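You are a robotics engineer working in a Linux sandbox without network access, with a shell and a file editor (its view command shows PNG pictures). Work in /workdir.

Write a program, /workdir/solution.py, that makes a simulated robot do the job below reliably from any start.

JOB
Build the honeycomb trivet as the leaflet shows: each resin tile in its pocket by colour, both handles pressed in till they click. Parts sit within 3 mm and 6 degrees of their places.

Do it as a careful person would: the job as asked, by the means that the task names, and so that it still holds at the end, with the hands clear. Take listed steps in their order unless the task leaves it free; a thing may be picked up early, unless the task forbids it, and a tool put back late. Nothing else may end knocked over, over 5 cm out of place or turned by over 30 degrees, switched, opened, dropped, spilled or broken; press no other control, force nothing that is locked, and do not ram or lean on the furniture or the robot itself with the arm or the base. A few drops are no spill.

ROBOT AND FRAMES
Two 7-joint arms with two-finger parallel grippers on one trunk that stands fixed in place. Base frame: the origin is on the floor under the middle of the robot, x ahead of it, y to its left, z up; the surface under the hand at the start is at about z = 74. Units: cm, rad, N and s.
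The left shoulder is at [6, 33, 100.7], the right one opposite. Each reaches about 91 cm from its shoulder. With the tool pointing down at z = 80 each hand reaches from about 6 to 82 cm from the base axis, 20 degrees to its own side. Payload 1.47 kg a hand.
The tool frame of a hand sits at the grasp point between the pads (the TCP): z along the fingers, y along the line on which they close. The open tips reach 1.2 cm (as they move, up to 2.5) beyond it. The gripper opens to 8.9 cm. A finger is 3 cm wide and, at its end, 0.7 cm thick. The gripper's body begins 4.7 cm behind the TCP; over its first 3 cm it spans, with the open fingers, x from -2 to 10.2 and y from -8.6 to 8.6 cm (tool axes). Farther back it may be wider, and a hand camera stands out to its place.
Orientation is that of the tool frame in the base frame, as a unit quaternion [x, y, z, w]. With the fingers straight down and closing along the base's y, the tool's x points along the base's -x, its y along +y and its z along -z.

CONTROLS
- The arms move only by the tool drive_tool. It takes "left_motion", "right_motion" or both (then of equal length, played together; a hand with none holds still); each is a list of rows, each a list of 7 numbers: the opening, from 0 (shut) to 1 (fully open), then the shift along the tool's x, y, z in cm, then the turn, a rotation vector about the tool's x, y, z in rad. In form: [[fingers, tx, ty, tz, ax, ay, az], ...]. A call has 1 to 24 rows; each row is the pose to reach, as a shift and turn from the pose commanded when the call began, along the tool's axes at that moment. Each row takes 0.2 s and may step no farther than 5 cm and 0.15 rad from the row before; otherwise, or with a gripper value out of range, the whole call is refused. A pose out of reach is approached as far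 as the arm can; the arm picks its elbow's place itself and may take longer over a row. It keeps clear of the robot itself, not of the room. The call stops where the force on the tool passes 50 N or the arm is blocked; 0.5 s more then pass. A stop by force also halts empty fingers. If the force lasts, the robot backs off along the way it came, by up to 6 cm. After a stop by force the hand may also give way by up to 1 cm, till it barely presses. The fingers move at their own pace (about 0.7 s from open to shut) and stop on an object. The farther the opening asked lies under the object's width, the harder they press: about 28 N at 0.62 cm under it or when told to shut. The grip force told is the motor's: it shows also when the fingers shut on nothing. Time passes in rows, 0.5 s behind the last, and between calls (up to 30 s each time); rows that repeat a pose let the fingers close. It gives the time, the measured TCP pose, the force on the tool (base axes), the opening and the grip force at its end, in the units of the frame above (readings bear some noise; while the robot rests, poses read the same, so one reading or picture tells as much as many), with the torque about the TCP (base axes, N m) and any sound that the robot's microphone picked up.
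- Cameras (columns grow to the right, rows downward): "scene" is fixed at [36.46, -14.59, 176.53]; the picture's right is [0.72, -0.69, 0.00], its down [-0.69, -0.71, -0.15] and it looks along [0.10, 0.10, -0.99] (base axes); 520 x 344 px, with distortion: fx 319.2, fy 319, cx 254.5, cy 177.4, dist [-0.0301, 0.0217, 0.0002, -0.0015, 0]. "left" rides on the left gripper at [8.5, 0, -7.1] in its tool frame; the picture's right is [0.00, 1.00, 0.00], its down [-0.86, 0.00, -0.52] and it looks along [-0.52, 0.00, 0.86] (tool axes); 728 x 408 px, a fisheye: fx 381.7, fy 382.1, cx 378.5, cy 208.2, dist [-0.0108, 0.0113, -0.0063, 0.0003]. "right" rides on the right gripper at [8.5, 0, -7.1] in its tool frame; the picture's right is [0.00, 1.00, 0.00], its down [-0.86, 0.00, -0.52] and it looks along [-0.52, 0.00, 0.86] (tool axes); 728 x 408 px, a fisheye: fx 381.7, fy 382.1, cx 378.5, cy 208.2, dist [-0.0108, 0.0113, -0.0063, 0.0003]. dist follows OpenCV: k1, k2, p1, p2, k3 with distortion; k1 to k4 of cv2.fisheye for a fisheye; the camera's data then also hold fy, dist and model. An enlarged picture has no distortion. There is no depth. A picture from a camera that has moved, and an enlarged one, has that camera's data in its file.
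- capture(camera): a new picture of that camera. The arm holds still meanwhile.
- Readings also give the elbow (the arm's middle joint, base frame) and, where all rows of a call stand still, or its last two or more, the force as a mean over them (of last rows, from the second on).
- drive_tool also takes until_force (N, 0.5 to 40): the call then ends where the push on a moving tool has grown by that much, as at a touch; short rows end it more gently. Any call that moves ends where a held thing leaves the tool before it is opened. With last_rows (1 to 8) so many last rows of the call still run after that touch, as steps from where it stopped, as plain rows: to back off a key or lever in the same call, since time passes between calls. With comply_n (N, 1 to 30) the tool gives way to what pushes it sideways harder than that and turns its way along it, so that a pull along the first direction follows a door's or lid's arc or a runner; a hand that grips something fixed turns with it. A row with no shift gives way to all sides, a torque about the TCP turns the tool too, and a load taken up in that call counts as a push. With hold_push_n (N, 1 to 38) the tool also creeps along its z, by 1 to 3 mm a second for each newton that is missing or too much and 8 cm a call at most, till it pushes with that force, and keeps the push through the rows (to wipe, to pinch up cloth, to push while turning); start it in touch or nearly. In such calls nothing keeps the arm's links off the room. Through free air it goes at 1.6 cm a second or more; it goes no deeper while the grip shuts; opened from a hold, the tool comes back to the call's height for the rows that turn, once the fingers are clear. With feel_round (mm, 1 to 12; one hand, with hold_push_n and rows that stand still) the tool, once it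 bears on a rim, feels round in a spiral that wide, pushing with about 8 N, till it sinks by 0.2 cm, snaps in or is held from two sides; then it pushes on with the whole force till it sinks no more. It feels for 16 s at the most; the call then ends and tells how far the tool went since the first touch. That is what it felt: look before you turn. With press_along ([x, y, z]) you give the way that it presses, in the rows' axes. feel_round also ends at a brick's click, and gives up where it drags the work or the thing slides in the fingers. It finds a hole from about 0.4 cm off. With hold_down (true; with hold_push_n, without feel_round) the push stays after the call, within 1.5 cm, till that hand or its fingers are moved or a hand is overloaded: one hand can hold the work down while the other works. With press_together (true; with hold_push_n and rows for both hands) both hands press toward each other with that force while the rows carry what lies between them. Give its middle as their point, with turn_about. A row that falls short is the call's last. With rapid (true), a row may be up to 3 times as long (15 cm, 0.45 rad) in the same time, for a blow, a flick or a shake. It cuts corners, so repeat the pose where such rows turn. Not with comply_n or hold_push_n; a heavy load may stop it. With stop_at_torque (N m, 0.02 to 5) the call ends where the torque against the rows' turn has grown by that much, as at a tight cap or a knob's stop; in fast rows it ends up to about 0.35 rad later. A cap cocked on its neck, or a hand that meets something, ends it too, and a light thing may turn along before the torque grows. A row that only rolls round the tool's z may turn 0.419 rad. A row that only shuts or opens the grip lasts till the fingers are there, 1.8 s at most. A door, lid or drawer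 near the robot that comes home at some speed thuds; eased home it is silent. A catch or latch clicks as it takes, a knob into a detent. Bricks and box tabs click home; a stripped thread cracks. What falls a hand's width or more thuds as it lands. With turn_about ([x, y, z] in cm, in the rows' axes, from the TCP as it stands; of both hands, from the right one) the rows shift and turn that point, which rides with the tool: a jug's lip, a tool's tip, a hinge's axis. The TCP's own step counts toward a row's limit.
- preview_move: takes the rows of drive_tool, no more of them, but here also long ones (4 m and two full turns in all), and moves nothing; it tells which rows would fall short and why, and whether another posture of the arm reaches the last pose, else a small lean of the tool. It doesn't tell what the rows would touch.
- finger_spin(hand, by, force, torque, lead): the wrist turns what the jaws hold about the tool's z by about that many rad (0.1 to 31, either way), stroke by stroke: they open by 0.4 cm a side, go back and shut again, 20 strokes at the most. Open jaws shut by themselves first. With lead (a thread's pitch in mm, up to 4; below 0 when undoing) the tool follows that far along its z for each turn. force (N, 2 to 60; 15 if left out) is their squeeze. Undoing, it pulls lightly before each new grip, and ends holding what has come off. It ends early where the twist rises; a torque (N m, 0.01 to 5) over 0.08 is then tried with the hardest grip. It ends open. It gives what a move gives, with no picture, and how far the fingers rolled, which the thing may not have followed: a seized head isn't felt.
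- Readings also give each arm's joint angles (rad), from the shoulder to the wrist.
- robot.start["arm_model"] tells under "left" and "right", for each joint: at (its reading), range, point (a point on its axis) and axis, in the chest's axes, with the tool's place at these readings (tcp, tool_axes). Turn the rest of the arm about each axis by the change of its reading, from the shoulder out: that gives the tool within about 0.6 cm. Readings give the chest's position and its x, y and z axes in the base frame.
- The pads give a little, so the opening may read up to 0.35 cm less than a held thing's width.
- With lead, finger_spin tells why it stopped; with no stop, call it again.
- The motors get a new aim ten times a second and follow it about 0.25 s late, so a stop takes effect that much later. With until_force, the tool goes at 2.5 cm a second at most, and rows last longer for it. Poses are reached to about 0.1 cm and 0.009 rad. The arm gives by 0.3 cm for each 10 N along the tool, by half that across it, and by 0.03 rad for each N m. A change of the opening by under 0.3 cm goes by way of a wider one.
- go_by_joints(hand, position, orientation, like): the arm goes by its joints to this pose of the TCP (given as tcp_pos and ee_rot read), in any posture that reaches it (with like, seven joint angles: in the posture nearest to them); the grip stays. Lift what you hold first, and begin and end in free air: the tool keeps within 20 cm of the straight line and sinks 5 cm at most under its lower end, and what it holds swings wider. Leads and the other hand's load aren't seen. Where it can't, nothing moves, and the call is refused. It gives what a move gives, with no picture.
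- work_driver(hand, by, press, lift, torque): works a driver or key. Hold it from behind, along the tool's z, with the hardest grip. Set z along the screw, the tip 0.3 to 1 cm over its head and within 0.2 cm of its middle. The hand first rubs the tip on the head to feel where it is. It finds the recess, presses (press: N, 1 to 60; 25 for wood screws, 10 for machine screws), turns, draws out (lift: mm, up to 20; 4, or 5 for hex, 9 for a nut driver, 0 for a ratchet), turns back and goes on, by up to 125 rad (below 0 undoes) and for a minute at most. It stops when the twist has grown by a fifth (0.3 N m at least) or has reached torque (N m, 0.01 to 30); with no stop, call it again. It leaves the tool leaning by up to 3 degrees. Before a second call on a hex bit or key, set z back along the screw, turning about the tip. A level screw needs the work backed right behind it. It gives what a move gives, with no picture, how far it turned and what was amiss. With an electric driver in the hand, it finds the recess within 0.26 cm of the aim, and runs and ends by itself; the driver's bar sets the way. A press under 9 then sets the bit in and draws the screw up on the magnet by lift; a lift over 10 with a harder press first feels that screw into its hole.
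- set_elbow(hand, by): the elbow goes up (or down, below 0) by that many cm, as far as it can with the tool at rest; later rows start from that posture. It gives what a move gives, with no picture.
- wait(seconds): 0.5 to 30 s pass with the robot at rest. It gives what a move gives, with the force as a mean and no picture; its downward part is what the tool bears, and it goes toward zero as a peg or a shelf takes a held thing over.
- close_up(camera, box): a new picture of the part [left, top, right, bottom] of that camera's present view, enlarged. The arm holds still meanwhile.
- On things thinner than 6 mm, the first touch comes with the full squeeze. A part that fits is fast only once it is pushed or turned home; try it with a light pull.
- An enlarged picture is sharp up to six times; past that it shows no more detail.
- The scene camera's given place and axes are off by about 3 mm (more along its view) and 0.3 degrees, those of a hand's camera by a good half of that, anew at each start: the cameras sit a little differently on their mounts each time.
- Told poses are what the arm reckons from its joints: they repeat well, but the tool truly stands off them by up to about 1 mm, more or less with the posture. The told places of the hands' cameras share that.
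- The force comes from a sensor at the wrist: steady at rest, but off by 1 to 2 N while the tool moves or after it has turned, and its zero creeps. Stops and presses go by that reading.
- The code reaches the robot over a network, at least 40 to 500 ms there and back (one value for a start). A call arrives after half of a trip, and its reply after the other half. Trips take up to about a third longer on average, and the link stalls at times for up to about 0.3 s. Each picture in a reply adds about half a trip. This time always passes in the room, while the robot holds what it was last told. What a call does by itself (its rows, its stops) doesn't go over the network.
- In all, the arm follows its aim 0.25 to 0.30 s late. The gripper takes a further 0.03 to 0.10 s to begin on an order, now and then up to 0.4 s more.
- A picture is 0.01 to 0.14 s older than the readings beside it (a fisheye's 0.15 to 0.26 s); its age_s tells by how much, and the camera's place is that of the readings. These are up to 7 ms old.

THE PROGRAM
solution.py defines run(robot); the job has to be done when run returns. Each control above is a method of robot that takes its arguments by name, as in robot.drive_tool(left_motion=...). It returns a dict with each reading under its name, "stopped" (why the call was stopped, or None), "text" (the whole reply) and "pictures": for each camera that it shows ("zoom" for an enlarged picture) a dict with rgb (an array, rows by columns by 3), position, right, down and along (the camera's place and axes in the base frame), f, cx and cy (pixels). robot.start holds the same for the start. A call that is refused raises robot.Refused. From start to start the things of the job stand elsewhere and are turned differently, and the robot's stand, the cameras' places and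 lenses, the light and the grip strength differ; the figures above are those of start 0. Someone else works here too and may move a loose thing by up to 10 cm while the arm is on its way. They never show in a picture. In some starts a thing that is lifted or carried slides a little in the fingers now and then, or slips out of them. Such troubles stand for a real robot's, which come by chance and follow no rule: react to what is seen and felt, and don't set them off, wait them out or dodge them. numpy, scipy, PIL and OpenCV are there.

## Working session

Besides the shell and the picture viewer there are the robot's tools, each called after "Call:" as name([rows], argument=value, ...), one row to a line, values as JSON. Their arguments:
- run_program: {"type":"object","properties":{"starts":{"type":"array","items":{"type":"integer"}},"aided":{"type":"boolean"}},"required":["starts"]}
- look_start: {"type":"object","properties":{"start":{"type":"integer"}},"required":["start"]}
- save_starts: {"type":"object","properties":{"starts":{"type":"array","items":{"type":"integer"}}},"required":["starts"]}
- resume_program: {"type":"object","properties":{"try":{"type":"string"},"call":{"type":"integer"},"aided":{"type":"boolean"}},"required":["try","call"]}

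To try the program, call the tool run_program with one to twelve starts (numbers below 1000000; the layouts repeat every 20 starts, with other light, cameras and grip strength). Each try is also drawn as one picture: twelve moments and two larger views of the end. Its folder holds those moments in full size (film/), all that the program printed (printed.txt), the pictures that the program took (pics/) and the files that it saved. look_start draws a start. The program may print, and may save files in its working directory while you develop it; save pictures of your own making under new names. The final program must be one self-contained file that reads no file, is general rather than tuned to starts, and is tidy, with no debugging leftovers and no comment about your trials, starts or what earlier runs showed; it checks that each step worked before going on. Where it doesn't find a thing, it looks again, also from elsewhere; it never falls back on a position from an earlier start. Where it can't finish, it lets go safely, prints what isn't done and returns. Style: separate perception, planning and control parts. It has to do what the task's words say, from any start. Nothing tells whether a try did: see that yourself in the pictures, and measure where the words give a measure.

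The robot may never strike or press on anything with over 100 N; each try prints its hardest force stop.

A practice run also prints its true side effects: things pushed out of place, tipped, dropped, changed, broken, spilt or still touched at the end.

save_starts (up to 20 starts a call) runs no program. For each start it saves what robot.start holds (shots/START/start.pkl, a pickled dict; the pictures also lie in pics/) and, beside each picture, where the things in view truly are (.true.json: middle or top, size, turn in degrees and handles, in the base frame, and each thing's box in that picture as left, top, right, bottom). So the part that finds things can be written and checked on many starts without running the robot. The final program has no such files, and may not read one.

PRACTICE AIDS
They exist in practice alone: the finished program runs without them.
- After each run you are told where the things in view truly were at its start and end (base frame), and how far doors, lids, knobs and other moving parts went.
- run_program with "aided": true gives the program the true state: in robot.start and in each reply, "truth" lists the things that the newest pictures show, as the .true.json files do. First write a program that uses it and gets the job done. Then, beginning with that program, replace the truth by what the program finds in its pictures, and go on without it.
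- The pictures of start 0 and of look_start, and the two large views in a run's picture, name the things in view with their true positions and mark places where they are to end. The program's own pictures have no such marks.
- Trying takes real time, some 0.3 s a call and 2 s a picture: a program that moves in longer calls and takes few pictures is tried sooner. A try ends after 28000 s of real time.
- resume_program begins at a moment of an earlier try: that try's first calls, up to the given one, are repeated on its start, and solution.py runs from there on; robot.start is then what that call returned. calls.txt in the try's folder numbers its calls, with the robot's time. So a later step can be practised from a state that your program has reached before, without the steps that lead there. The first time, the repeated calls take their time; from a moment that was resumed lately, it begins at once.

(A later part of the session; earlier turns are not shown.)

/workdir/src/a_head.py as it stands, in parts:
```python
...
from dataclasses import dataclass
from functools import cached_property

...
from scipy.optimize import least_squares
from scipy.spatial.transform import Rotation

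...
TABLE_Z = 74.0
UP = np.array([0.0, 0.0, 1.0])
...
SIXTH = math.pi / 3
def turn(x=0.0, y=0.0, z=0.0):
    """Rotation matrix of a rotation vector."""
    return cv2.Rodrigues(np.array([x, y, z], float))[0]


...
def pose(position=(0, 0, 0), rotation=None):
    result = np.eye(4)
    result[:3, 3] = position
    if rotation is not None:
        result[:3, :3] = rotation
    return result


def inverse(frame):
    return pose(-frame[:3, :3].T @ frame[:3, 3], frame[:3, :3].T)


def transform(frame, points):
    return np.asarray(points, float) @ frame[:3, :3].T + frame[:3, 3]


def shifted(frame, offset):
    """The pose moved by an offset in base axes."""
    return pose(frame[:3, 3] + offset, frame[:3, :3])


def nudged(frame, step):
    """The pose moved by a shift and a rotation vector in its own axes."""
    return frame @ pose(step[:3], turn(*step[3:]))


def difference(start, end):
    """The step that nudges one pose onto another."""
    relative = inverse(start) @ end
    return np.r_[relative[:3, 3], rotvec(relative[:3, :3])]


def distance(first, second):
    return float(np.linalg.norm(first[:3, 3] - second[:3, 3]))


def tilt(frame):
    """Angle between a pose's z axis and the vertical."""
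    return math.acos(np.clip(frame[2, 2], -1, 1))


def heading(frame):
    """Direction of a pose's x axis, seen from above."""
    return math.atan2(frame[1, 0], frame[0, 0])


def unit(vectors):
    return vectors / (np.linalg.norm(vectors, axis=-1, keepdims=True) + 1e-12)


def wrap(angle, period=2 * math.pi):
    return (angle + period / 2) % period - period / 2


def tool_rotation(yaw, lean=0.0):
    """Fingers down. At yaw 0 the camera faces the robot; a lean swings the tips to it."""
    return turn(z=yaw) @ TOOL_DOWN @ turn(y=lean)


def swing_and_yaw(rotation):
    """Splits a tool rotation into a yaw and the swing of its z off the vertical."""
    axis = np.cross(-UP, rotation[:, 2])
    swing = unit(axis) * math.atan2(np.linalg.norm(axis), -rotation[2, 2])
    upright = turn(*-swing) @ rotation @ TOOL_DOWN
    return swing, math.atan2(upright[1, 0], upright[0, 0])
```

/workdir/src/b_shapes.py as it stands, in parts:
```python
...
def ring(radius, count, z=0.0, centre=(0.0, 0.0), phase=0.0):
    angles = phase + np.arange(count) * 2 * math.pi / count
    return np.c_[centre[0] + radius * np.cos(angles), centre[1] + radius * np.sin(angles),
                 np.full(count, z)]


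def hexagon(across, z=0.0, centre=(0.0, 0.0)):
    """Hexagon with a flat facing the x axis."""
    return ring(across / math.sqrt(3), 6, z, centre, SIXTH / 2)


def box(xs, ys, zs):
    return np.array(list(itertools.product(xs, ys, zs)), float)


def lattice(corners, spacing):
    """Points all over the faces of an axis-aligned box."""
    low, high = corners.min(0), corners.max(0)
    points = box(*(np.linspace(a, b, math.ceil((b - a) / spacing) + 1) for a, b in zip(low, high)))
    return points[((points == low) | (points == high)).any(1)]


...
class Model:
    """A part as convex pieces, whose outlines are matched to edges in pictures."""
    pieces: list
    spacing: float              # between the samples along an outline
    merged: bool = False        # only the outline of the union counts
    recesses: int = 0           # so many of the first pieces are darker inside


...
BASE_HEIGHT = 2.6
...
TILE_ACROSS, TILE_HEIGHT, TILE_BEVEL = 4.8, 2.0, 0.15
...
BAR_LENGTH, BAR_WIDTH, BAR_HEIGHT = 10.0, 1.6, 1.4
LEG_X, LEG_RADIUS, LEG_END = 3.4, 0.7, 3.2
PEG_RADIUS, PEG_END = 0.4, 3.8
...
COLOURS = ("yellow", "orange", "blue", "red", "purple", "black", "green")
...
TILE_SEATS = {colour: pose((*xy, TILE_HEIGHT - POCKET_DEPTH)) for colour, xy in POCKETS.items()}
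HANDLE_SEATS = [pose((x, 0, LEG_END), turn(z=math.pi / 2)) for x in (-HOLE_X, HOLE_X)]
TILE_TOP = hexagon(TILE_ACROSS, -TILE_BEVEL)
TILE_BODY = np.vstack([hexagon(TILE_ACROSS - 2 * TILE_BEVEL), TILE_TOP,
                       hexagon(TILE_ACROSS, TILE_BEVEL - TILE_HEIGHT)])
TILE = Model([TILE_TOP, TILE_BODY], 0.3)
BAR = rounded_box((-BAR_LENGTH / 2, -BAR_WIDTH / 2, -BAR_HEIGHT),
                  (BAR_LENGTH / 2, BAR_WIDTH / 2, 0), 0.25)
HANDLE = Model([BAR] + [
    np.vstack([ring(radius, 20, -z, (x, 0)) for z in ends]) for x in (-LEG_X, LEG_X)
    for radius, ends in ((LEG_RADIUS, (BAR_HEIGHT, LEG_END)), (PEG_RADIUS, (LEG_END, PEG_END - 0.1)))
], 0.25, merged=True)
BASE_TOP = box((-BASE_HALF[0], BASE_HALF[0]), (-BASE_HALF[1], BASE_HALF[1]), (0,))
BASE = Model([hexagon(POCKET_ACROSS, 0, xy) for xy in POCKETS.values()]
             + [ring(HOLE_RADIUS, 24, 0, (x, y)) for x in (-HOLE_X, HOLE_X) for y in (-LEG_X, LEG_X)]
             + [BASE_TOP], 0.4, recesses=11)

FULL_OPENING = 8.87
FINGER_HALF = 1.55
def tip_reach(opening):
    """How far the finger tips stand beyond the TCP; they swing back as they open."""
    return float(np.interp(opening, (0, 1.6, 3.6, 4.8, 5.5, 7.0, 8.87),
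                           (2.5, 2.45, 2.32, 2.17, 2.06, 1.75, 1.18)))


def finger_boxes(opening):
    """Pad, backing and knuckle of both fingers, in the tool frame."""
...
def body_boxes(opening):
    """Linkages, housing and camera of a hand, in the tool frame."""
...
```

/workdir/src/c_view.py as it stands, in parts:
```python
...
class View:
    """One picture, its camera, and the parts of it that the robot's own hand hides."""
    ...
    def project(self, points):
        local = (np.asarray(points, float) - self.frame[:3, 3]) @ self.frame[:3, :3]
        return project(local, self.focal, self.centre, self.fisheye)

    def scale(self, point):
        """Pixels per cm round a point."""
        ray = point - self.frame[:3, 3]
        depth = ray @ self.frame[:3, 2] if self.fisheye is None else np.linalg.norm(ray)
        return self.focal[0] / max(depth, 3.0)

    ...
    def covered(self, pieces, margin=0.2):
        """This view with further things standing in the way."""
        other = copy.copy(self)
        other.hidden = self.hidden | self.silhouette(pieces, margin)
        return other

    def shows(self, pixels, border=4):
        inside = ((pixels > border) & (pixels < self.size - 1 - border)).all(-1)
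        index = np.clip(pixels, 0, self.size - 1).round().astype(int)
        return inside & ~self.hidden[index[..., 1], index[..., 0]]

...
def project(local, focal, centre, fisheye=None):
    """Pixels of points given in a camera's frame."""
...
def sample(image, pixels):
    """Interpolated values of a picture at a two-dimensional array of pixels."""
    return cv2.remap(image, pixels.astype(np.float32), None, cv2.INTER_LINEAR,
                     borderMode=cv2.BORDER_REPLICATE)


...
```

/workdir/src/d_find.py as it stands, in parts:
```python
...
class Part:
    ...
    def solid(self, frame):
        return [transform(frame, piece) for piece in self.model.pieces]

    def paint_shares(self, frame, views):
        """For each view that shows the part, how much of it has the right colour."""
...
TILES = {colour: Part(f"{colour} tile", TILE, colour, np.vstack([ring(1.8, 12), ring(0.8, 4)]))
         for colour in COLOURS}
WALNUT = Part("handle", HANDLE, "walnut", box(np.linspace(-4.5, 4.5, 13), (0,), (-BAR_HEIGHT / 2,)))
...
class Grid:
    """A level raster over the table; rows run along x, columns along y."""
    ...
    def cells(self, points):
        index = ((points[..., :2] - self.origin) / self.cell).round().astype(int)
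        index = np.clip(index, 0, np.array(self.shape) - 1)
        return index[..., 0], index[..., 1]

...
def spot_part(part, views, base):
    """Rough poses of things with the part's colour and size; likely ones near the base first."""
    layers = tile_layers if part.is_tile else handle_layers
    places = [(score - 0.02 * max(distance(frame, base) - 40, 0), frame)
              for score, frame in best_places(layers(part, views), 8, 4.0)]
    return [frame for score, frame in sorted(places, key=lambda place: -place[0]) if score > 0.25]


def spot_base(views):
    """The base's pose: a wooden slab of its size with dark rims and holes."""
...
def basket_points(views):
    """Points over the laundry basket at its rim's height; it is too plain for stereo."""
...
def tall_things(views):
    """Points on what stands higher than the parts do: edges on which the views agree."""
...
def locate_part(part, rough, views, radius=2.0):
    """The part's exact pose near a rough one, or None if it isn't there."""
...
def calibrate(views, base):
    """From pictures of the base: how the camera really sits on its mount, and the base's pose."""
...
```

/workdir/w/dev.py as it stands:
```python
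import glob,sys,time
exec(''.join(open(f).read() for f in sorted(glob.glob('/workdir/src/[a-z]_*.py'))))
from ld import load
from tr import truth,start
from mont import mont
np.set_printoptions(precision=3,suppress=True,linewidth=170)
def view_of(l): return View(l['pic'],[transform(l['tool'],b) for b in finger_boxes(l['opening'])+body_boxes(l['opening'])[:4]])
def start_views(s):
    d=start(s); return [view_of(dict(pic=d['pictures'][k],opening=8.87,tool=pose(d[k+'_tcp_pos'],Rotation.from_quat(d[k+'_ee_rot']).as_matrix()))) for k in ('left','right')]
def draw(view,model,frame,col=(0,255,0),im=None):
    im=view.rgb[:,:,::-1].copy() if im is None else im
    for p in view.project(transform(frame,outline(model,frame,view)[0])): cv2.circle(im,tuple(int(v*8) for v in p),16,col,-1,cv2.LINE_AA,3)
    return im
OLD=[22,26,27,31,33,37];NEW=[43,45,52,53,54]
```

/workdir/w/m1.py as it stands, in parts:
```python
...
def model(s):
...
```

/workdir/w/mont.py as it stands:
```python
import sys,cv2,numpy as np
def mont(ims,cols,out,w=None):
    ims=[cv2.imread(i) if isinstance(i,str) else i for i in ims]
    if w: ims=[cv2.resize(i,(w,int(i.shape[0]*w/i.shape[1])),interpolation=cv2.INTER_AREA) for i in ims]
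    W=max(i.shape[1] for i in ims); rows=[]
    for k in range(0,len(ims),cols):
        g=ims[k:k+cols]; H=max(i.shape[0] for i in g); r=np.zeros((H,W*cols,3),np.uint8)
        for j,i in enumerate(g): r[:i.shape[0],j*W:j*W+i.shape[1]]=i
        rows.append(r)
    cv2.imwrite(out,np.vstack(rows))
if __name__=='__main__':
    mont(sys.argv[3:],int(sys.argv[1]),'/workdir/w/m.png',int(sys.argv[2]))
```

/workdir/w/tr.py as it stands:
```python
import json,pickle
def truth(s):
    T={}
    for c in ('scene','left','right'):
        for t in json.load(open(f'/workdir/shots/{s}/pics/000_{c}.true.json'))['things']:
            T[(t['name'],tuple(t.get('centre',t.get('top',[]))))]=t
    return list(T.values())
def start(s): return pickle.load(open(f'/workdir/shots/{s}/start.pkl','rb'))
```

View /workdir/w/m.png

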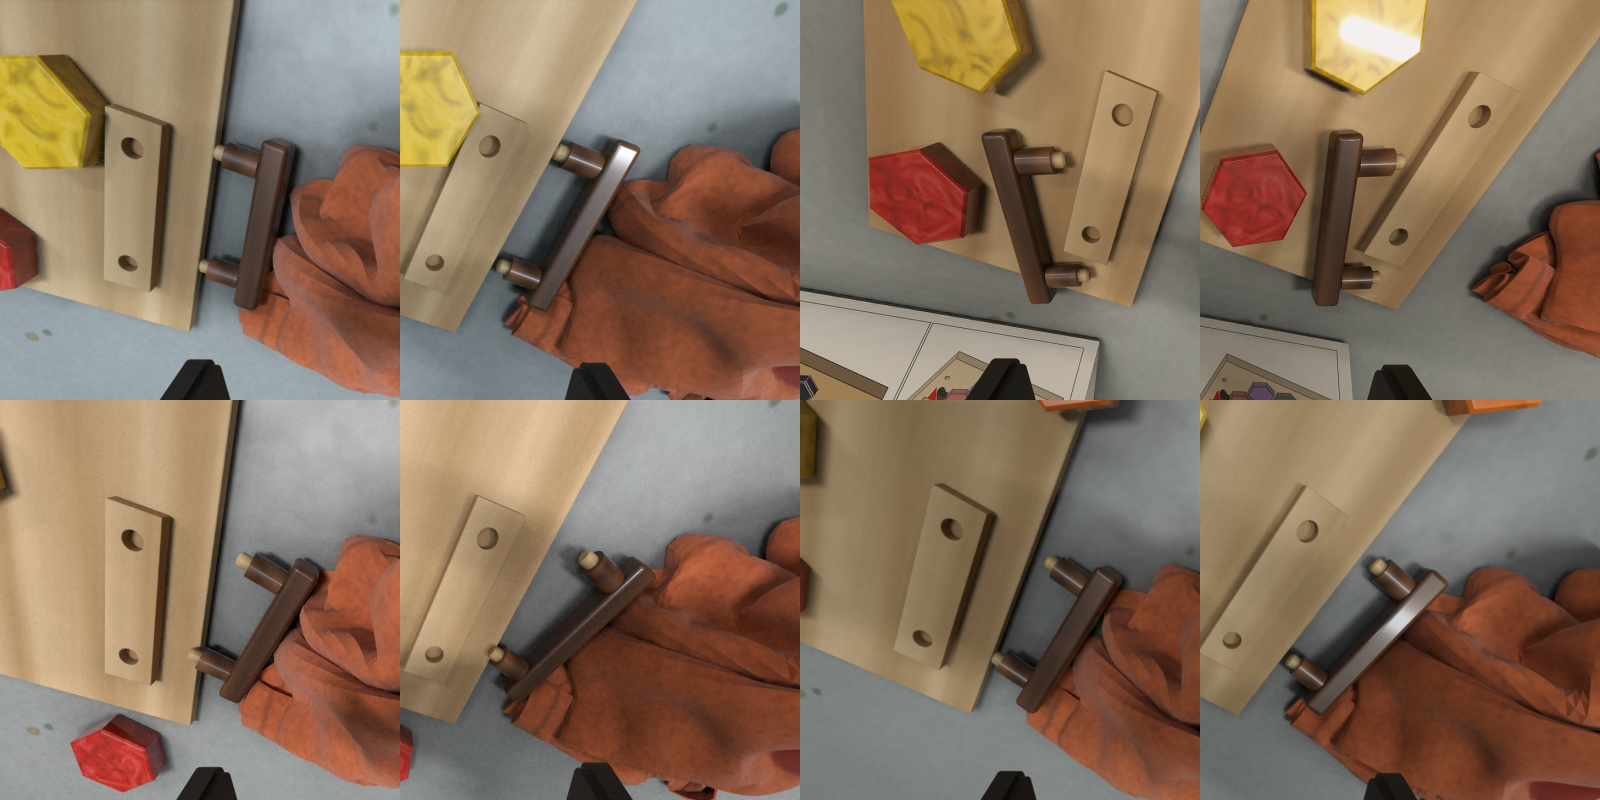

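```bash
cd /workdir && python - <<'E'
import re
p='src/a_head.py'; s=open(p).read()
s=s.replace("from scipy.spatial.transform","from scipy.spatial import ConvexHull\nfrom scipy.spatial.transform")
open(p,'w').write(s)
p='src/b_shapes.py'; s=open(p).read()
s=s.replace('''    pieces: list
    spacing''','''    pieces: list
    blocks: list                # coarser pieces, for keeping clear of it
    spacing''')
s=s.replace("TILE = Model([TILE_TOP, TILE_BODY], 0.3)","""TILE_BLOCK = np.vstack([hexagon(TILE_ACROSS), hexagon(TILE_ACROSS, -TILE_HEIGHT)])
TILE = Model([TILE_TOP, TILE_BODY], [TILE_BLOCK], 0.3)""")
s=s.replace("""HANDLE = Model([BAR] + [""","""HANDLE_BLOCKS = [box(*zip(BAR.min(0), BAR.max(0)))] + [
    np.vstack([ring(radius, 8, -z, (x, 0)) for radius, z in (
        (LEG_RADIUS, BAR_HEIGHT), (LEG_RADIUS, LEG_END), (PEG_RADIUS, PEG_END))])
    for x in (-LEG_X, LEG_X)]
HANDLE = Model([BAR] + [""").replace("], 0.25, merged=True)","], HANDLE_BLOCKS, 0.25, merged=True)")
s=s.replace("+ [BASE_TOP], 0.4, recesses=11)","+ [BASE_TOP], [np.vstack([BASE_TOP, BASE_TOP - UP * BASE_HEIGHT])], 0.4, recesses=11)")
open(p,'w').write(s)
p='src/d_find.py'; s=open(p).read()
s=s.replace("for piece in self.model.pieces]\n\n    def paint","for piece in self.model.blocks]\n\n    def paint")
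s+='''

def orient_base(views, base):
    """Settles which end of the base is which. Only the streaks of its grain tell them apart."""
    xs, ys = np.r_[-12:-8.4:0.25, 8.5:12.1:0.25], np.linspace(-8, 8, 161)
    points = transform(base, box(xs, ys, (0,)).reshape(len(xs), len(ys), 3))
    evidence = 0.0
    for view in views:
        pixels = view.project(points)
        shown = view.shows(pixels)
        slopes = np.diff(sample(view.features, pixels) @ (1, -1, 0), axis=1).clip(-0.03, 0.03)
        evidence += (slopes * shown[:, 1:] * shown[:, :-1]).sum(0) @ np.cos(ys[1:] * math.pi / 2)
    return base if evidence < 0 else nudged(base, (0, 0, 0, 0, 0, math.pi))


def locate_held(part, guess, tool, views):
    """The pose of a part between the fingers, where it can only slide and pivot on the pads."""
    across = abs(tool[:3, 1] @ guess[:3, :3]) > 0.7
    spread = np.r_[np.where(across, 0.08, 0.3), np.where(across, 0.06, 0.01)]
    best = fit(part.model, guess, views, spread)
    if best.support < 0.72:
        pads = nudged(tool, (0, 0, 1.8, 0, 0, 0))
        slides = [nudged(pads, (x, 0, z, 0, pitch, 0)) @ inverse(pads) @ guess for x, z, pitch
                  in itertools.product((-1.2, -0.6, 0, 0.6, 1.2), (0, 0.5), (-0.25, 0, 0.25))]
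        best = max([best] + [fit(part.model, frame, views, spread) for frame in slides],
                   key=lambda found: found.support - 0.04 * distance(found.frame, guess))
    return best if best.support > 0.5 and best.length > 6 else None
'''
open(p,'w').write(s)
E
cat > src/e_plan.py <<'E'


# =============================================================================
# Planning
# =============================================================================

APPROACH = 4.5      # height from which a part or a seat is approached
LONGEST_STRETCH = 64.0


@dataclass(frozen=True)
class Reach:
    """What one arm can get to. The sign is 1 for the left arm and -1 for the right one."""
    sign: int

    @property
    def shoulder(self):
        return np.array([6.0, 33.0 * self.sign, 100.7])

    @property
    def rest(self):
        """A pose that is out of the other arm's way."""
        return pose((34, 44 * self.sign, 108), tool_rotation(0.9 * self.sign))

    def azimuth(self, point):
        x, y, _ = point - self.shoulder
        return math.atan2(y, x)

    @staticmethod
    def wrist(tool):
        return transform(tool, (0, 0, -24.7))

    def stretch(self, tool):
        """Distance from the shoulder to the end of the forearm."""
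        wrist = self.wrist(tool) - self.shoulder
        along = wrist @ tool[:3, 2]
        return math.hypot(along, np.linalg.norm(wrist - along * tool[:3, 2]) - 7.6)

    def middle_yaw(self, tool):
        """The yaw at which the last joint stands in the middle of its one turn."""
        return self.azimuth(self.wrist(tool)) + math.pi

    def twist(self, tool):
        return wrap(swing_and_yaw(tool[:3, :3])[1] - self.middle_yaw(tool))

    def strain(self, tool):
        """A cost that grows toward the arm's limits and is infinite beyond them."""
        stretch, twist, wrist = self.stretch(tool), abs(self.twist(tool)), self.wrist(tool)
        if (not 21 < stretch < LONGEST_STRETCH or twist > math.pi - 0.3
                or wrist[0] < 27 or wrist[1] * self.sign < -22):
            return math.inf
        return (0.08 * max(stretch - 60, 0) ** 2 + 0.1 * max(28 - stretch, 0)
                + max(twist - 2.5, 0))

    def viewpoint(self, mount, target, away, ahead, aside, twist):
        """A tool pose whose camera sees the target from so far away, at two angles off its z."""
        ray = unit(np.array([-math.sin(ahead), math.tan(aside), math.cos(ahead)]))
        azimuth = self.azimuth(target)
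        outward = np.array([math.sin(azimuth), -math.cos(azimuth), 0.0])
        for swing in np.arange(0, 0.9, 0.04):
            rotation = turn(*outward * swing) @ tool_rotation(azimuth + self.sign * twist)
            tool = pose(target - rotation @ (ray * away + mount[:3, 3]), rotation)
            if self.stretch(tool) < LONGEST_STRETCH - 1.5:
                break
        return tool


# ---- Keeping clear of things -------------------------------------------------

@lru_cache(maxsize=None)
def hand_points(opening):
    """Points all over a hand; they lie densest on the finger tips."""
    points = np.vstack([lattice(piece, 0.35) for piece in finger_boxes(opening)])
    tips = points[points[:, 2] > tip_reach(opening) - 1.5]
    return np.vstack([tips] + [lattice(piece, 1.5)
                               for piece in finger_boxes(opening) + body_boxes(opening)])


class Clutter:
    """Distances to the things that aren't part of the job, each taken as reaching the table."""

    GRID = Grid((16, 104), (-70, 74), 0.5)
    LEVELS = TABLE_Z + np.arange(0, 32, 0.5)

    def __init__(self, points):
        heights = np.zeros(self.GRID.shape)
        heights[0, 0] = TABLE_Z + 0.1
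        np.maximum.at(heights, self.GRID.cells(points), points[:, 2])
        free = heights[..., None] < self.LEVELS
        self.field = self.GRID.cell * (ndimage.distance_transform_edt(free)
                                       - ndimage.distance_transform_edt(~free))

    def gap(self, points):
        level = np.searchsorted(self.LEVELS[:-1], points[:, 2] - 0.25)
        return self.field[(*self.GRID.cells(points), level)].min()


class Room:
    """The clutter and the convex blocks that a move has to keep clear of."""

    def __init__(self, clutter, blocks):
        self.clutter = clutter
        self.blocks = [(block.min(0) - 2.5, block.max(0) + 2.5,
                        np.unique(ConvexHull(block).equations.round(5), axis=0)) for block in blocks]

    def gap(self, points):
        """Distance to the nearest block, up to 2.5 cm; below zero inside one."""
        gap = 2.5
        for low, high, faces in self.blocks:
            near = points[((points > low) & (points < high)).all(1)]
            gap = (near @ faces[:, :3].T + faces[:, 3]).max(1).min(initial=gap)
        return gap

    def risk(self, tool, opening):
        """A cost for bringing the hand down to this pose; infinite where it can't get there."""
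        points = transform(tool, hand_points(round(opening, 1)))
        gap = min(self.gap(points + way_out(tool) * height) for height in (0, 1.2))
        if gap < 0.05:
            return math.inf
        return 2 * max(0.5 - gap, 0) + 0.25 * max(2.5 - self.clutter.gap(points), 0) ** 2

    def is_clear(self, points):
        return self.gap(points) > 1.2 and self.clutter.gap(points) > 1.5


def way_out(tool):
    """The most upward direction in the plane of the pads."""
    return unit(UP - tool[:3, 1] * tool[2, 1])


def above(tool, height=APPROACH):
    return shifted(tool, way_out(tool) * height)


def glide(reach, start, end, step, twist=None):
    """Even steps between two tool poses, turning the way that the last joint allows."""
    (swing0, yaw0), (swing1, _) = swing_and_yaw(start[:3, :3]), swing_and_yaw(end[:3, :3])
    near = reach.middle_yaw(start) + (reach.twist(start) if twist is None else twist)
    yaw0, yaw1 = near + wrap(yaw0 - near), reach.middle_yaw(end) + reach.twist(end)
    angle = abs(yaw1 - yaw0) + np.linalg.norm(swing1 - swing0)
    count = max(1, math.ceil(max(distance(start, end) / step, angle / 0.14)))
    states = np.linspace([*start[:3, 3], *swing0, yaw0], [*end[:3, 3], *swing1, yaw1], count + 1)
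    return [pose(state[:3], turn(*state[3:6]) @ tool_rotation(state[6])) for state in states[1:]]


def route(reach, room, start, end, points):
    """Waypoints that carry these tool-frame points over everything, as low as will do."""
    for height in np.arange(min(start[2, 3], end[2, 3]), TABLE_Z + 36, 1.5):
        first, last = (shifted(tool, UP * max(height - tool[2, 3], 0)) for tool in (start, end))
        swept = (transform(tool, points) for tool in glide(reach, first, last, 2.0))
        if height > TABLE_Z + 20 or all(
                cloud[:, 2].min() > TABLE_Z + 2.8 and room.is_clear(cloud) for cloud in swept):
            return [first] * (distance(start, first) > 0) + [last] * (distance(last, end) > 0) + [end]
    return [end]


# ---- Choosing a grip ---------------------------------------------------------

DEEP_GRIP, SHALLOW_GRIP, BAR_GRIP = 0.92, 0.48, 1.3
LEANS = (0.0, 0.15, -0.15, 0.3, -0.3, 0.42, -0.42, 0.54, -0.54, 0.66, -0.66)
RELEASE_SLACK = 0.6


@dataclass
class Grip:
    tool: np.ndarray        # the tool's pose in the part's frame
    width: float
    slack: float            # how much wider the fingers are as they come down
    cost: float
    drop: float = 0.0       # the part is let go so far above its seat


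def pinch(rotation, lean, width, point):
    """A leaning tool pose whose finger tips, or their lower corners, reach down to a point."""
    share = np.clip(lean / 0.5, -1, 1)
    tip = (0.7 * FINGER_HALF * -share, 0, tip_reach(width))
    overhang = (FINGER_HALF - abs(tip[0])) * abs(math.sin(lean))
    return pose(point - rotation[:, 2] * overhang, rotation @ turn(y=lean)) @ inverse(pose(tip))


def tile_grips():
    """Across two flats. No finger fits between seated tiles, so there the rim alone is held."""
    for lean, slack in itertools.product(LEANS, (1.6, 0.8)):
        for depth, cost, drop in ((DEEP_GRIP, 0.0, 0.0), (SHALLOW_GRIP, 2.0, SHALLOW_GRIP + 0.08)):
            tool = pinch(tool_rotation(math.pi / 2), lean, TILE_ACROSS, -UP * depth)
            yield Grip(tool, TILE_ACROSS, slack, cost + (1 + cost) * abs(lean) + 0.4 * (slack < 1), drop)


def bar_grips():
    """Across the bar's width, from its top."""
    for lean, x in itertools.product(LEANS, (0.0, 1.2, -1.2, 2.4, -2.4)):
        depth = BAR_GRIP + 1.2 * abs(lean)
        tool = pinch(tool_rotation(0), lean, BAR_WIDTH, np.array([x, 0, -depth]))
        yield Grip(tool, BAR_WIDTH, 1.6, abs(lean) + 0.4 * abs(x))


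def likenesses(part, frame):
    """The poses that are the same as this one by the part's symmetry."""
    count = 6 if part.is_tile else 2
    return [nudged(frame, (0, 0, 0, 0, 0, 2 * math.pi * k / count)) for k in range(count)]


def best_frame(reach, room, frames, grip, slack, lift=0.0):
    """Of several poses of a part, the one where this grip is easiest: (cost, pose)."""
    best = math.inf, None
    for frame in frames:
        tool = shifted(frame @ grip.tool, UP * lift)
        cost = max(reach.strain(tool), reach.strain(above(tool)))
        if cost < best[0]:
            cost += room.risk(tool, grip.width + slack)
        if cost < best[0]:
            best = cost, frame
    return best


@dataclass
class Move:
    """One arm takes a part at its source pose and brings it to its goal pose."""
    reach: Reach
    grip: Grip
    source: np.ndarray
    goal: np.ndarray
    cost: float


def plan_move(reaches, room, part, frame, goals):
    """The easiest way to bring a part to one of the goals, or None."""
    sources = likenesses(part, frame)
    goals = [like for goal in goals for like in likenesses(part, goal)]
    grips = sorted(tile_grips() if part.is_tile else bar_grips(), key=lambda grip: grip.cost)
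    best, lowest = None, math.inf
    for grip, reach in itertools.product(grips, reaches):
        if grip.cost >= lowest:
            break
        taking, source = best_frame(reach, room, sources, grip, grip.slack)
        if grip.cost + taking < lowest:
            placing, goal = best_frame(reach, room, goals, grip, RELEASE_SLACK, grip.drop)
            if grip.cost + taking + placing < lowest:
                lowest = grip.cost + taking + placing
                best = Move(reach, grip, source, goal, lowest)
    return best


def plan_press(reaches, room, point):
    """An arm and a pose that set the shut finger tips on a point: (reach, pose)."""
    frames = [pose(point, turn(z=yaw)) for yaw in np.arange(12) * SIXTH / 2]
    options = []
    for reach, lean in itertools.product(reaches, (0.0, 0.3, -0.3, 0.5, -0.5)):
        corner = (-FINGER_HALF * np.sign(lean), 0, tip_reach(0))
        grip = Grip(pose(rotation=tool_rotation(0, lean)) @ inverse(pose(corner)), 0.0, 0.0, abs(lean))
        cost, frame = best_frame(reach, room, frames, grip, 0.0, 0.2)
        if frame is not None:
            options.append((cost + 2 * grip.cost, reach, frame @ grip.tool))
    return min(options, key=lambda option: option[0])[1:] if options else None
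E
sed -i 's/from functools import cached_property/from functools import cached_property, lru_cache/' src/a_head.py
cat > src/f_control.py <<'E'


# =============================================================================
# Control
# =============================================================================

class Setback(Exception):
    """A step didn't work; the job looks again and goes on from what it finds."""


class Rig:
    """The robot's calls. Every reply brings both arms' readings up to date."""

    def __init__(self, robot):
        self.robot = robot
        self.arms = [Arm(self, "left", Reach(1)), Arm(self, "right", Reach(-1))]

    def call(self, name, **arguments):
        try:
            reply = getattr(self.robot, name)(**arguments)
        except self.robot.Refused as refusal:
            raise Setback(f"{name} was refused: {refusal}") from refusal
        for arm in self.arms:
            arm.read(reply)
        return reply


class Arm:
    """One arm with its hand and its camera."""

    ROWS = 22
    POSTURE = [-0.3, -0.5, 0.0, 2.1, 0.0, 1.5, -2.5]    # elbow up, forearm untwisted

    def __init__(self, rig, side, reach):
        self.rig, self.side, self.reach = rig, side, reach
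        self.read(rig.robot.start)
        self.asked = self.opening
        self.correction = np.eye(4)
        self.lens = View(rig.robot.start["pictures"][side])
        self.mount = inverse(self.tool) @ self.lens.told

    def read(self, reply):
        if f"{self.side}_tcp_pos" in reply:
            self.tool = pose(reply[f"{self.side}_tcp_pos"],
                             Rotation.from_quat(reply[f"{self.side}_ee_rot"]).as_matrix())
            self.opening = reply[f"{self.side}_opening"]
            self.twist = reply[f"{self.side}_joint angles"][6] * self.reach.sign

    def drive(self, tools, **options):
        rows = [[min(self.asked / FULL_OPENING, 1.0), *difference(self.tool, tool).tolist()]
                for tool in tools]
        return self.rig.call("drive_tool", **{f"{self.side}_motion": rows}, **options)

    def move(self, *waypoints, step=4.4):
        """Moves through free air and checks that the tool got there."""
        waypoints = list(waypoints)
        while waypoints:
            tools = []
            while waypoints and len(tools) < self.ROWS:
                start, twist = (tools[-1], None) if tools else (self.tool, self.twist)
                tools += glide(self.reach, start, waypoints[0], step, twist)
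                if len(tools) <= self.ROWS:
                    waypoints.pop(0)
            tools = tools[:self.ROWS]
            stopped = self.drive(tools + tools[-1:] * 2)["stopped"]
            miss = abs(difference(tools[-1], self.tool))
            if stopped or miss[:3].max() > 1.2 or miss[3:].max() > 0.06:
                raise Setback(f"the {self.side} hand fell short: {stopped or 'out of reach'}")

    def settle(self, tool, step=1.5):
        """Moves to a pose near by, and takes out what error is left."""
        self.move(tool, step=step)
        for _ in range(2):
            miss = abs(difference(tool, self.tool))
            if miss[:3].max() > 0.03 or miss[3:].max() > 0.005:
                self.move(tool)

    def feel(self, tool, force, step=0.15):
        """Creeps toward a pose, but no farther than to a touch with this force."""
        return self.drive(glide(self.reach, self.tool, tool, step)[:self.ROWS], until_force=force)

    def fingers(self, opening):
        self.asked = float(np.clip(opening, 0, FULL_OPENING))
        return self.drive([self.tool] * 2)

    def untwist(self):
        """Takes up the posture from which the whole table can be reached."""
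        rest = self.reach.rest
        self.rig.call("go_by_joints", hand=self.side, position=rest[:3, 3].tolist(), like=self.POSTURE,
                      orientation=Rotation.from_matrix(rest[:3, :3]).as_quat().tolist())

    def view(self, picture):
        hand = finger_boxes(self.opening) + body_boxes(self.opening)[:4]
        return View(picture, [transform(self.tool, piece) for piece in hand], self.correction)

    def capture(self):
        return self.view(self.rig.call("capture", camera=self.side)["pictures"][self.side])

    def zoom(self, point, radius):
        """An enlarged picture of a ball round a point."""
        self.lens.frame = self.tool @ self.mount
        half = min(radius * self.lens.scale(point), self.lens.size[1] / 2 - 1)
        middle = np.clip(self.lens.project(point), half, self.lens.size - half)
        corner = (middle - half).astype(int)
        frame = [*corner.tolist(), *(corner + int(2 * half)).tolist()]
        return self.view(self.rig.call("close_up", camera=self.side, box=frame)["pictures"]["zoom"])
E
cd w && cat > t5.py <<'E'
from dev import *
def tframe(t):
    if 'resin' in t['name']: return pose(np.add(t['centre'],(0,0,1)),turn(z=math.radians(t['yaw'])))
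    return pose(np.add(t['centre'],(0,0,1.9)),turn(z=math.radians(t['yaw']+90)))
RS=[Reach(1),Reach(-1)]
for s in map(int,sys.argv[1:]):
    T=truth(s); tb=[t for t in T if 'trivet base' in t['name']][0]; base=pose(np.add(tb['centre'],(0,0,1.3)),turn(z=math.radians(tb['yaw'])))
    c=np.array([t for t in T if 'three' in t['name']][0]['centre']); c2=np.array([t for t in T if 'four' in t['name']][0]['centre'])
    P=box(np.arange(-10,10.1,.4)+c[0]+11.7,np.arange(-10.5,10.1,.4)+c[1]-21,(84,))
    L=box(np.arange(0,12,.4)+c[0]+16,np.arange(c[1]+3,c2[1]-3,.4),(0,)); L[:,2]=74+(L[:,0]-c[0]-16)*2
    cl=Clutter(np.vstack([P,L]))
    items={t['name'].split()[0]+('' if 'resin' in t['name'] else 'LR'[t['centre'][1]<5]):(TILES.get(t['name'].split()[0],WALNUT),tframe(t)) for t in T if 'resin' in t['name'] or ('walnut' in t['name'] and t['tilt']<30)}
    out=[];t0=time.time()
    for n in list(COLOURS)+['walnutL','walnutR']:
        if n not in items: continue
        p,f=items[n]; room=Room(cl,[transform(base,BASE.blocks[0])]+[b for k,(q,g) in items.items() if k!=n for b in q.solid(g)])
        for seat in ([TILE_SEATS[n]] if p.is_tile else HANDLE_SEATS):
            m=plan_move(RS,room,p,f,[base@seat])
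            out.append(n[:2]+n[-1]*(not p.is_tile)+(' NONE' if m is None else f" {'R L'[m.reach.sign+1]}{'s' if m.grip.drop else ''} l{math.pi-tilt(m.grip.tool):.2f} c{m.cost:.1f}"))
        if p.is_tile: items[n]=(p,base@seat)
    print(s,'|'.join(out),round(time.time()-t0,1))
E
export OMP_NUM_THREADS=1; python t5.py $(seq 0 9) > a.out & python t5.py $(seq 10 19) > b.out; wait; cat a.out b.out
```

```text
0 ye L l0.00 c0.1|or L l0.00 c0.2|bl R l0.00 c0.2|re L l0.30 c0.4|pu R l0.00 c0.2|bl R l0.15 c0.2|gr Ls l0.00 c2.7|waL L l0.15 c0.2|waL L l0.00 c0.0|waR R l0.66 c1.9|waR R l0.66 c2.1 1.3
1 ye L l0.00 c0.1|or L l0.15 c0.3|bl R l0.00 c0.2|re L l0.00 c0.2|pu L l0.15 c0.2|bl R l0.00 c0.2|gr Rs l0.00 c2.7|waL L l0.00 c0.1|waL L l0.00 c0.0|waR R l0.66 c1.9|waR R l0.66 c1.9 1.0
10 ye L l0.00 c0.1|or L l0.00 c0.2|bl R l0.00 c0.2|re L l0.00 c0.2|pu R l0.00 c0.2|bl R l0.00 c0.2|gr Ls l0.00 c2.7|waL L l0.00 c0.0|waL L l0.00 c0.0|waR R l0.00 c0.0|waR R l0.00 c0.0 0.8
11 ye L l0.00 c0.1|or L l0.00 c0.2|bl R l0.00 c0.2|re L l0.15 c0.2|pu R l0.00 c0.2|bl R l0.15 c0.3|gr Ls l0.00 c2.7|waR R l0.66 c1.9|waR R l0.66 c1.9 0.9
12 ye L l0.00 c0.1|or L l0.00 c0.2|bl R l0.00 c0.2|re L l0.00 c0.2|pu L l0.00 c0.2|bl R l0.00 c0.2|gr Rs l0.00 c2.7|waR R l0.66 c1.9|waR R l0.66 c1.9 0.8
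13 ye L l0.00 c0.1|or L l0.00 c0.2|bl R l0.00 c0.2|re L l0.00 c0.2|pu R l0.00 c0.2|bl R l0.30 c1.0|gr Ls l0.00 c2.7|waL L l0.00 c0.0|waL L l0.15 c0.2|waR R l0.66 c1.9|waR R l0.66 c2.1 1.0
14 ye L l0.00 c0.1|or L l0.00 c0.2|bl L l0.00 c0.2|re L l0.00 c0.2|pu L l0.00 c0.2|bl R l0.00 c0.2|gr Ls l0.00 c2.7|waL L l0.00 c0.0|waL L l0.00 c0.0|waR L l0.66 c2.2|waR R l0.66 c2.2 1.3
15 ye L l0.00 c0.1|or L l0.15 c0.2|bl L l0.00 c0.2|re L l0.00 c0.2|pu L l0.00 c0.2|bl R l0.00 c0.2|gr Ls l0.00 c3.0|waL L l0.00 c0.0|waL L l0.00 c0.0|waR R l0.66 c1.9|waR L l0.66 c1.9 0.9Traceback (most recent call last):
  File "/workdir/w/t5.py", line 8, in <module>
    c=np.array([t for t in T if 'three' in t['name']][0]['centre']); c2=np.array([t for t in T if 'four' in t['name']][0]['centre'])
               ~~~~~~~~~~~~~~~~~~~~~~~~~~~~~~~~~~~~~~^^^
IndexError: list index out of range
Traceback (most recent call last):
  File "/workdir/w/t5.py", line 8, in <module>
    c=np.array([t for t in T if 'three' in t['name']][0]['centre']); c2=np.array([t for t in T if 'four' in t['name']][0]['centre'])
                                                                                 ~~~~~~~~~~~~~~~~~~~~~~~~~~~~~~~~~~~~~^^^
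IndexError: list index out of range
```

```bash
cd /workdir && cat > src/g_job.py <<'E'


# =============================================================================
# The job
# =============================================================================

# Stations from which an arm pictures its half of the table: x, y, z, yaw and lean.
STATIONS = ((38, 30, 110, 0.25, 0.15), (53, 38, 108, 0.4, 0.1), (67, 27, 104, 0.25, 0.05),
            (61, 9, 105, 0.0, 0.05), (50, 20, 108, 0.1, 0.1), (40, 7, 110, 0.0, 0.15))


@dataclass(eq=False)
class Item:
    """A part of the kit and what is known of it."""
    part: Part
    frame: np.ndarray = None    # None while it isn't found
    seat: np.ndarray = None     # its place on the base, once it is there
    home: bool = False
    tries: int = 0


class Job:
    def __init__(self, robot):
        self.rig = Rig(robot)
        self.arms = self.rig.arms
        self.items = [Item(part) for part in (*TILES.values(), WALNUT, WALNUT)]
        self.base = None
        self.clutter = Clutter(np.zeros((0, 3)))

    # ---- state
    def blocks(self, without=None):
        return [block for item in self.items if item is not without and item.frame is not None
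                for block in item.part.solid(item.frame)]

    def room(self, without=None):
        base = [] if self.base is None else [transform(self.base, BASE.blocks[0])]
        return Room(self.clutter, self.blocks(without) + base)

    def set_base(self, frame):
        self.base = frame
        for item in self.items:
            if item.seat is not None:
                item.frame = frame @ item.seat

    def arm_for(self, reach):
        for arm in self.arms:
            if arm.reach != reach and distance(arm.tool, arm.reach.rest) > 3:
                self.travel(arm, arm.reach.rest)
        return next(arm for arm in self.arms if arm.reach == reach)

    def nearest_arm(self, point):
        return self.arm_for(Reach(1 if point[1] > 0 else -1))

    def travel(self, arm, tool, held=None):
        points = hand_points(round(max(arm.opening, arm.asked), 1))[::3]
        if held is not None:
            points = np.vstack([points, transform(inverse(arm.tool) @ held.frame, lattice(np.vstack(held.part.model.blocks), 1.0))])
            hold = inverse(arm.tool) @ held.frame
        arm.move(*route(arm.reach, self.room(held), arm.tool, tool, points))
        if held is not None:
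            held.frame = arm.tool @ hold

    # ---- looking
    def survey(self):
        views = []
        for reach in (Reach(1), Reach(-1)):
            arm = self.arm_for(reach)
            arm.asked = 0.45
            for x, y, z, yaw, lean in STATIONS:
                self.travel(arm, pose((x, y * reach.sign, z), tool_rotation(yaw * reach.sign, lean)))
                views.append(arm.capture())
        return views

    def look(self, arm, point, radius, *viewpoint):
        arm.asked = FULL_OPENING
        self.travel(arm, arm.reach.viewpoint(arm.mount, point, *viewpoint))
        if arm.opening < FULL_OPENING - 0.2:
            arm.fingers(FULL_OPENING)
        return arm.zoom(point, radius)

    def calibrate_camera(self, arm):
        views = [self.look(arm, self.base[:3, 3], 16, away, 0.4, aside * arm.reach.sign, twist)
                 for away, aside, twist in ((33, 0, 0.5), (30, 0, 2.6), (24, -0.25, 1.2))]
        result = calibrate([view.covered(self.blocks()) for view in views], self.base)
        if result is None:
            raise Setback("the base isn't where it seemed to be")
        arm.correction, base = result
        for view in views:
            view.frame = view.told @ arm.correction
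        self.set_base(orient_base(views, base))
        DEBUG("base", self.base[:3, 3], math.degrees(heading(self.base)))

    def pair(self, arm, part, point):
        return [self.look(arm, point, 7 if part.is_tile else 9, 26, 0.38, aside, 0.6)
                for aside in (-0.35, 0.35)]

    def examine(self, part, rough):
        views = self.pair(self.nearest_arm(rough[:3, 3]), part, rough[:3, 3])
        return locate_part(part, rough, views), views

    def take_stock(self):
        views = self.survey()
        self.set_base(spot_base(views))
        self.clutter = Clutter(np.vstack([basket_points(views), tall_things(views)]))
        for reach in (Reach(-1), Reach(1)):
            self.calibrate_camera(self.arm_for(reach))
        places = {part.name: spot_part(part, views, self.base) for part in (*TILES.values(), WALNUT)}
        for item in sorted(self.items, key=lambda item: -places[item.part.name][0][1, 3]):
            while item.frame is None and places[item.part.name]:
                found, item.views = self.examine(item.part, places[item.part.name].pop(0))
                item.frame = found and found.frame
                DEBUG(item.part.name, found and (found.frame[:3, 3], tilt(found.frame), found.support))

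    # ---- handling
    def take(self, arm, item, move):
        grip = move.grip
        arm.asked = grip.width + grip.slack
        self.travel(arm, above(move.source @ grip.tool))
        view = arm.zoom(move.source[:3, 3], 7)
        found = fit(item.part.model, move.source, [view] + item.views, (0.3, 0.3, 0.3, 0.05, 0.05, 0.05), (0.3, 0.2, 0.1, 0.1))
        one = fit(item.part.model, found.frame, [view], (0.1, 0.1, 0.1, 0.01, 0.01, 0.01), (0.2, 0.1, 0.1))
        DEBUG(" pre", difference(move.source, found.frame), found.support, difference(found.frame, one.frame)[:3], one.support)
        tool = found.frame @ grip.tool
        arm.settle(above(tool, 1.8))
        r = arm.feel(tool, 6, 0.4)
        if r["stopped"]:
            raise Setback(f"something is in the way of the {item.part.name}")
        arm.fingers(grip.width - 0.8)
        DEBUG(" grip", arm.opening, difference(tool, arm.tool))
        if abs(arm.opening - grip.width) > 0.4:
            raise Setback(f"the fingers missed the {item.part.name}")
        hold = inverse(arm.tool) @ found.frame
        arm.move(above(arm.tool), step=1.5)
        item.frame = arm.tool @ hold

    def aim(self, arm, item):
        views = [arm.capture(), arm.zoom(item.frame[:3, 3], 4 if item.part.is_tile else 6)]
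        held = locate_held(item.part, item.frame, arm.tool, views[1:])
        if held is None:
            raise Setback(f"the {item.part.name} isn't in the fingers as it should be")
        DEBUG(" held", difference(item.frame, held.frame), held.support, held.length)
        item.frame = held.frame
        base = fit(BASE, self.base, [view.covered(self.blocks()) for view in views], (0.3, 0.3, 0.03, 3e-4, 3e-4, 0.03))
        DEBUG(" base", difference(self.base, base.frame), base.support, base.length)
        KEEP("aim", part=item.part.name, views=views, tool=arm.tool, held=held.frame, base=base.frame, blocks=self.blocks())
        self.set_base(base.frame)
        return inverse(item.frame) @ arm.tool

    def install(self, item):
        part = item.part
        seats = [TILE_SEATS[part.paint]] if part.is_tile else [
            seat for seat in HANDLE_SEATS if all(other.seat is not seat for other in self.items)]
        move = plan_move([arm.reach for arm in self.arms], self.room(item), part, item.frame, [self.base @ seat for seat in seats])
        seat = min(seats, key=lambda seat: distance(self.base @ seat, move.goal))
        goal = inverse(self.base) @ move.goal
        arm = self.arm_for(move.reach)
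        DEBUG(part.name, arm.side, "lean", math.pi - tilt(move.grip.tool), move.grip.drop, move.cost)
        self.take(arm, item, move)
        self.travel(arm, above(move.goal @ move.grip.tool), item)
        hold = self.aim(arm, item)
        tool = self.base @ goal @ hold
        arm.move(above(tool, 2.6))
        arm.settle(above(tool, 1.1))
        r = arm.feel(above(tool, move.grip.drop or -0.25), 5)
        DEBUG(" in", difference(self.base @ goal, arm.tool @ inverse(hold)), r[arm.side + "_force"], r["stopped"], SOUND(r))
        if not part.is_tile or part.paint == "yellow":
            for f in (10, 20, 30, 38)[:2 if part.is_tile else 4]:
                r = arm.drive([arm.tool] * 6, hold_push_n=f, press_along=(-arm.tool[2, :3]).tolist())
                DEBUG(" push", f, difference(self.base @ goal, arm.tool @ inverse(hold)), r[arm.side + "_force"], r["stopped"], SOUND(r))
        arm.fingers(move.grip.width + RELEASE_SLACK)
        arm.move(above(arm.tool), step=1.5)
        item.seat, item.frame = seat, self.base @ seat
        views = self.pair(arm, WALNUT, item.frame[:3, 3])
        KEEP("check", part=part.name, views=views, base=self.base, seat=seat, blocks=self.blocks(item))

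    def build(self):
        for arm in self.arms:
            self.travel(arm, arm.reach.rest)
            arm.untwist()
        self.take_stock()
        for item in self.items:
            self.install(item)
        for arm in self.arms:
            self.travel(arm, arm.reach.rest)


def run(robot):
    Job(robot).build()
E
cat > w/debug.py <<'E'


import pickle
np.set_printoptions(precision=2, suppress=True, linewidth=200)
_count = itertools.count()
def _short(a):
    if isinstance(a, (float, np.floating)): return round(float(a), 2)
    if isinstance(a, tuple): return ' '.join(str(_short(b)) for b in a)
    return a
def DEBUG(*a): print(*map(_short, a))
def SOUND(r):
    return [l for l in r['text'].split('\n') if not l.startswith(('t:', 'left_', 'right_', 'chest', 'left j', 'right j', 'stops so', 'stopped in'))], [k for k in r if 'sound' in k or 'heard' in k]
def KEEP(tag, **k):
    for key in k:
        if key.startswith('views'):
            k[key] = [dict(rgb=cv2.imencode('.png', v.rgb)[1], size=v.size, told=v.told, frame=v.frame, focal=v.focal, centre=v.centre, fisheye=v.fisheye, hidden=cv2.imencode('.png', v.hidden.astype(np.uint8))[1]) for v in k[key]]
    pickle.dump(k, open(f'k{next(_count):03d}_{tag}.pkl', 'wb'))
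E
cat > mk.sh <<'E'
cd /workdir; cat src/[a-z]_*.py w/debug.py "$@" > solution.py; python -m py_compile solution.py
E
sh mk.sh
```

```text
(no output)
```

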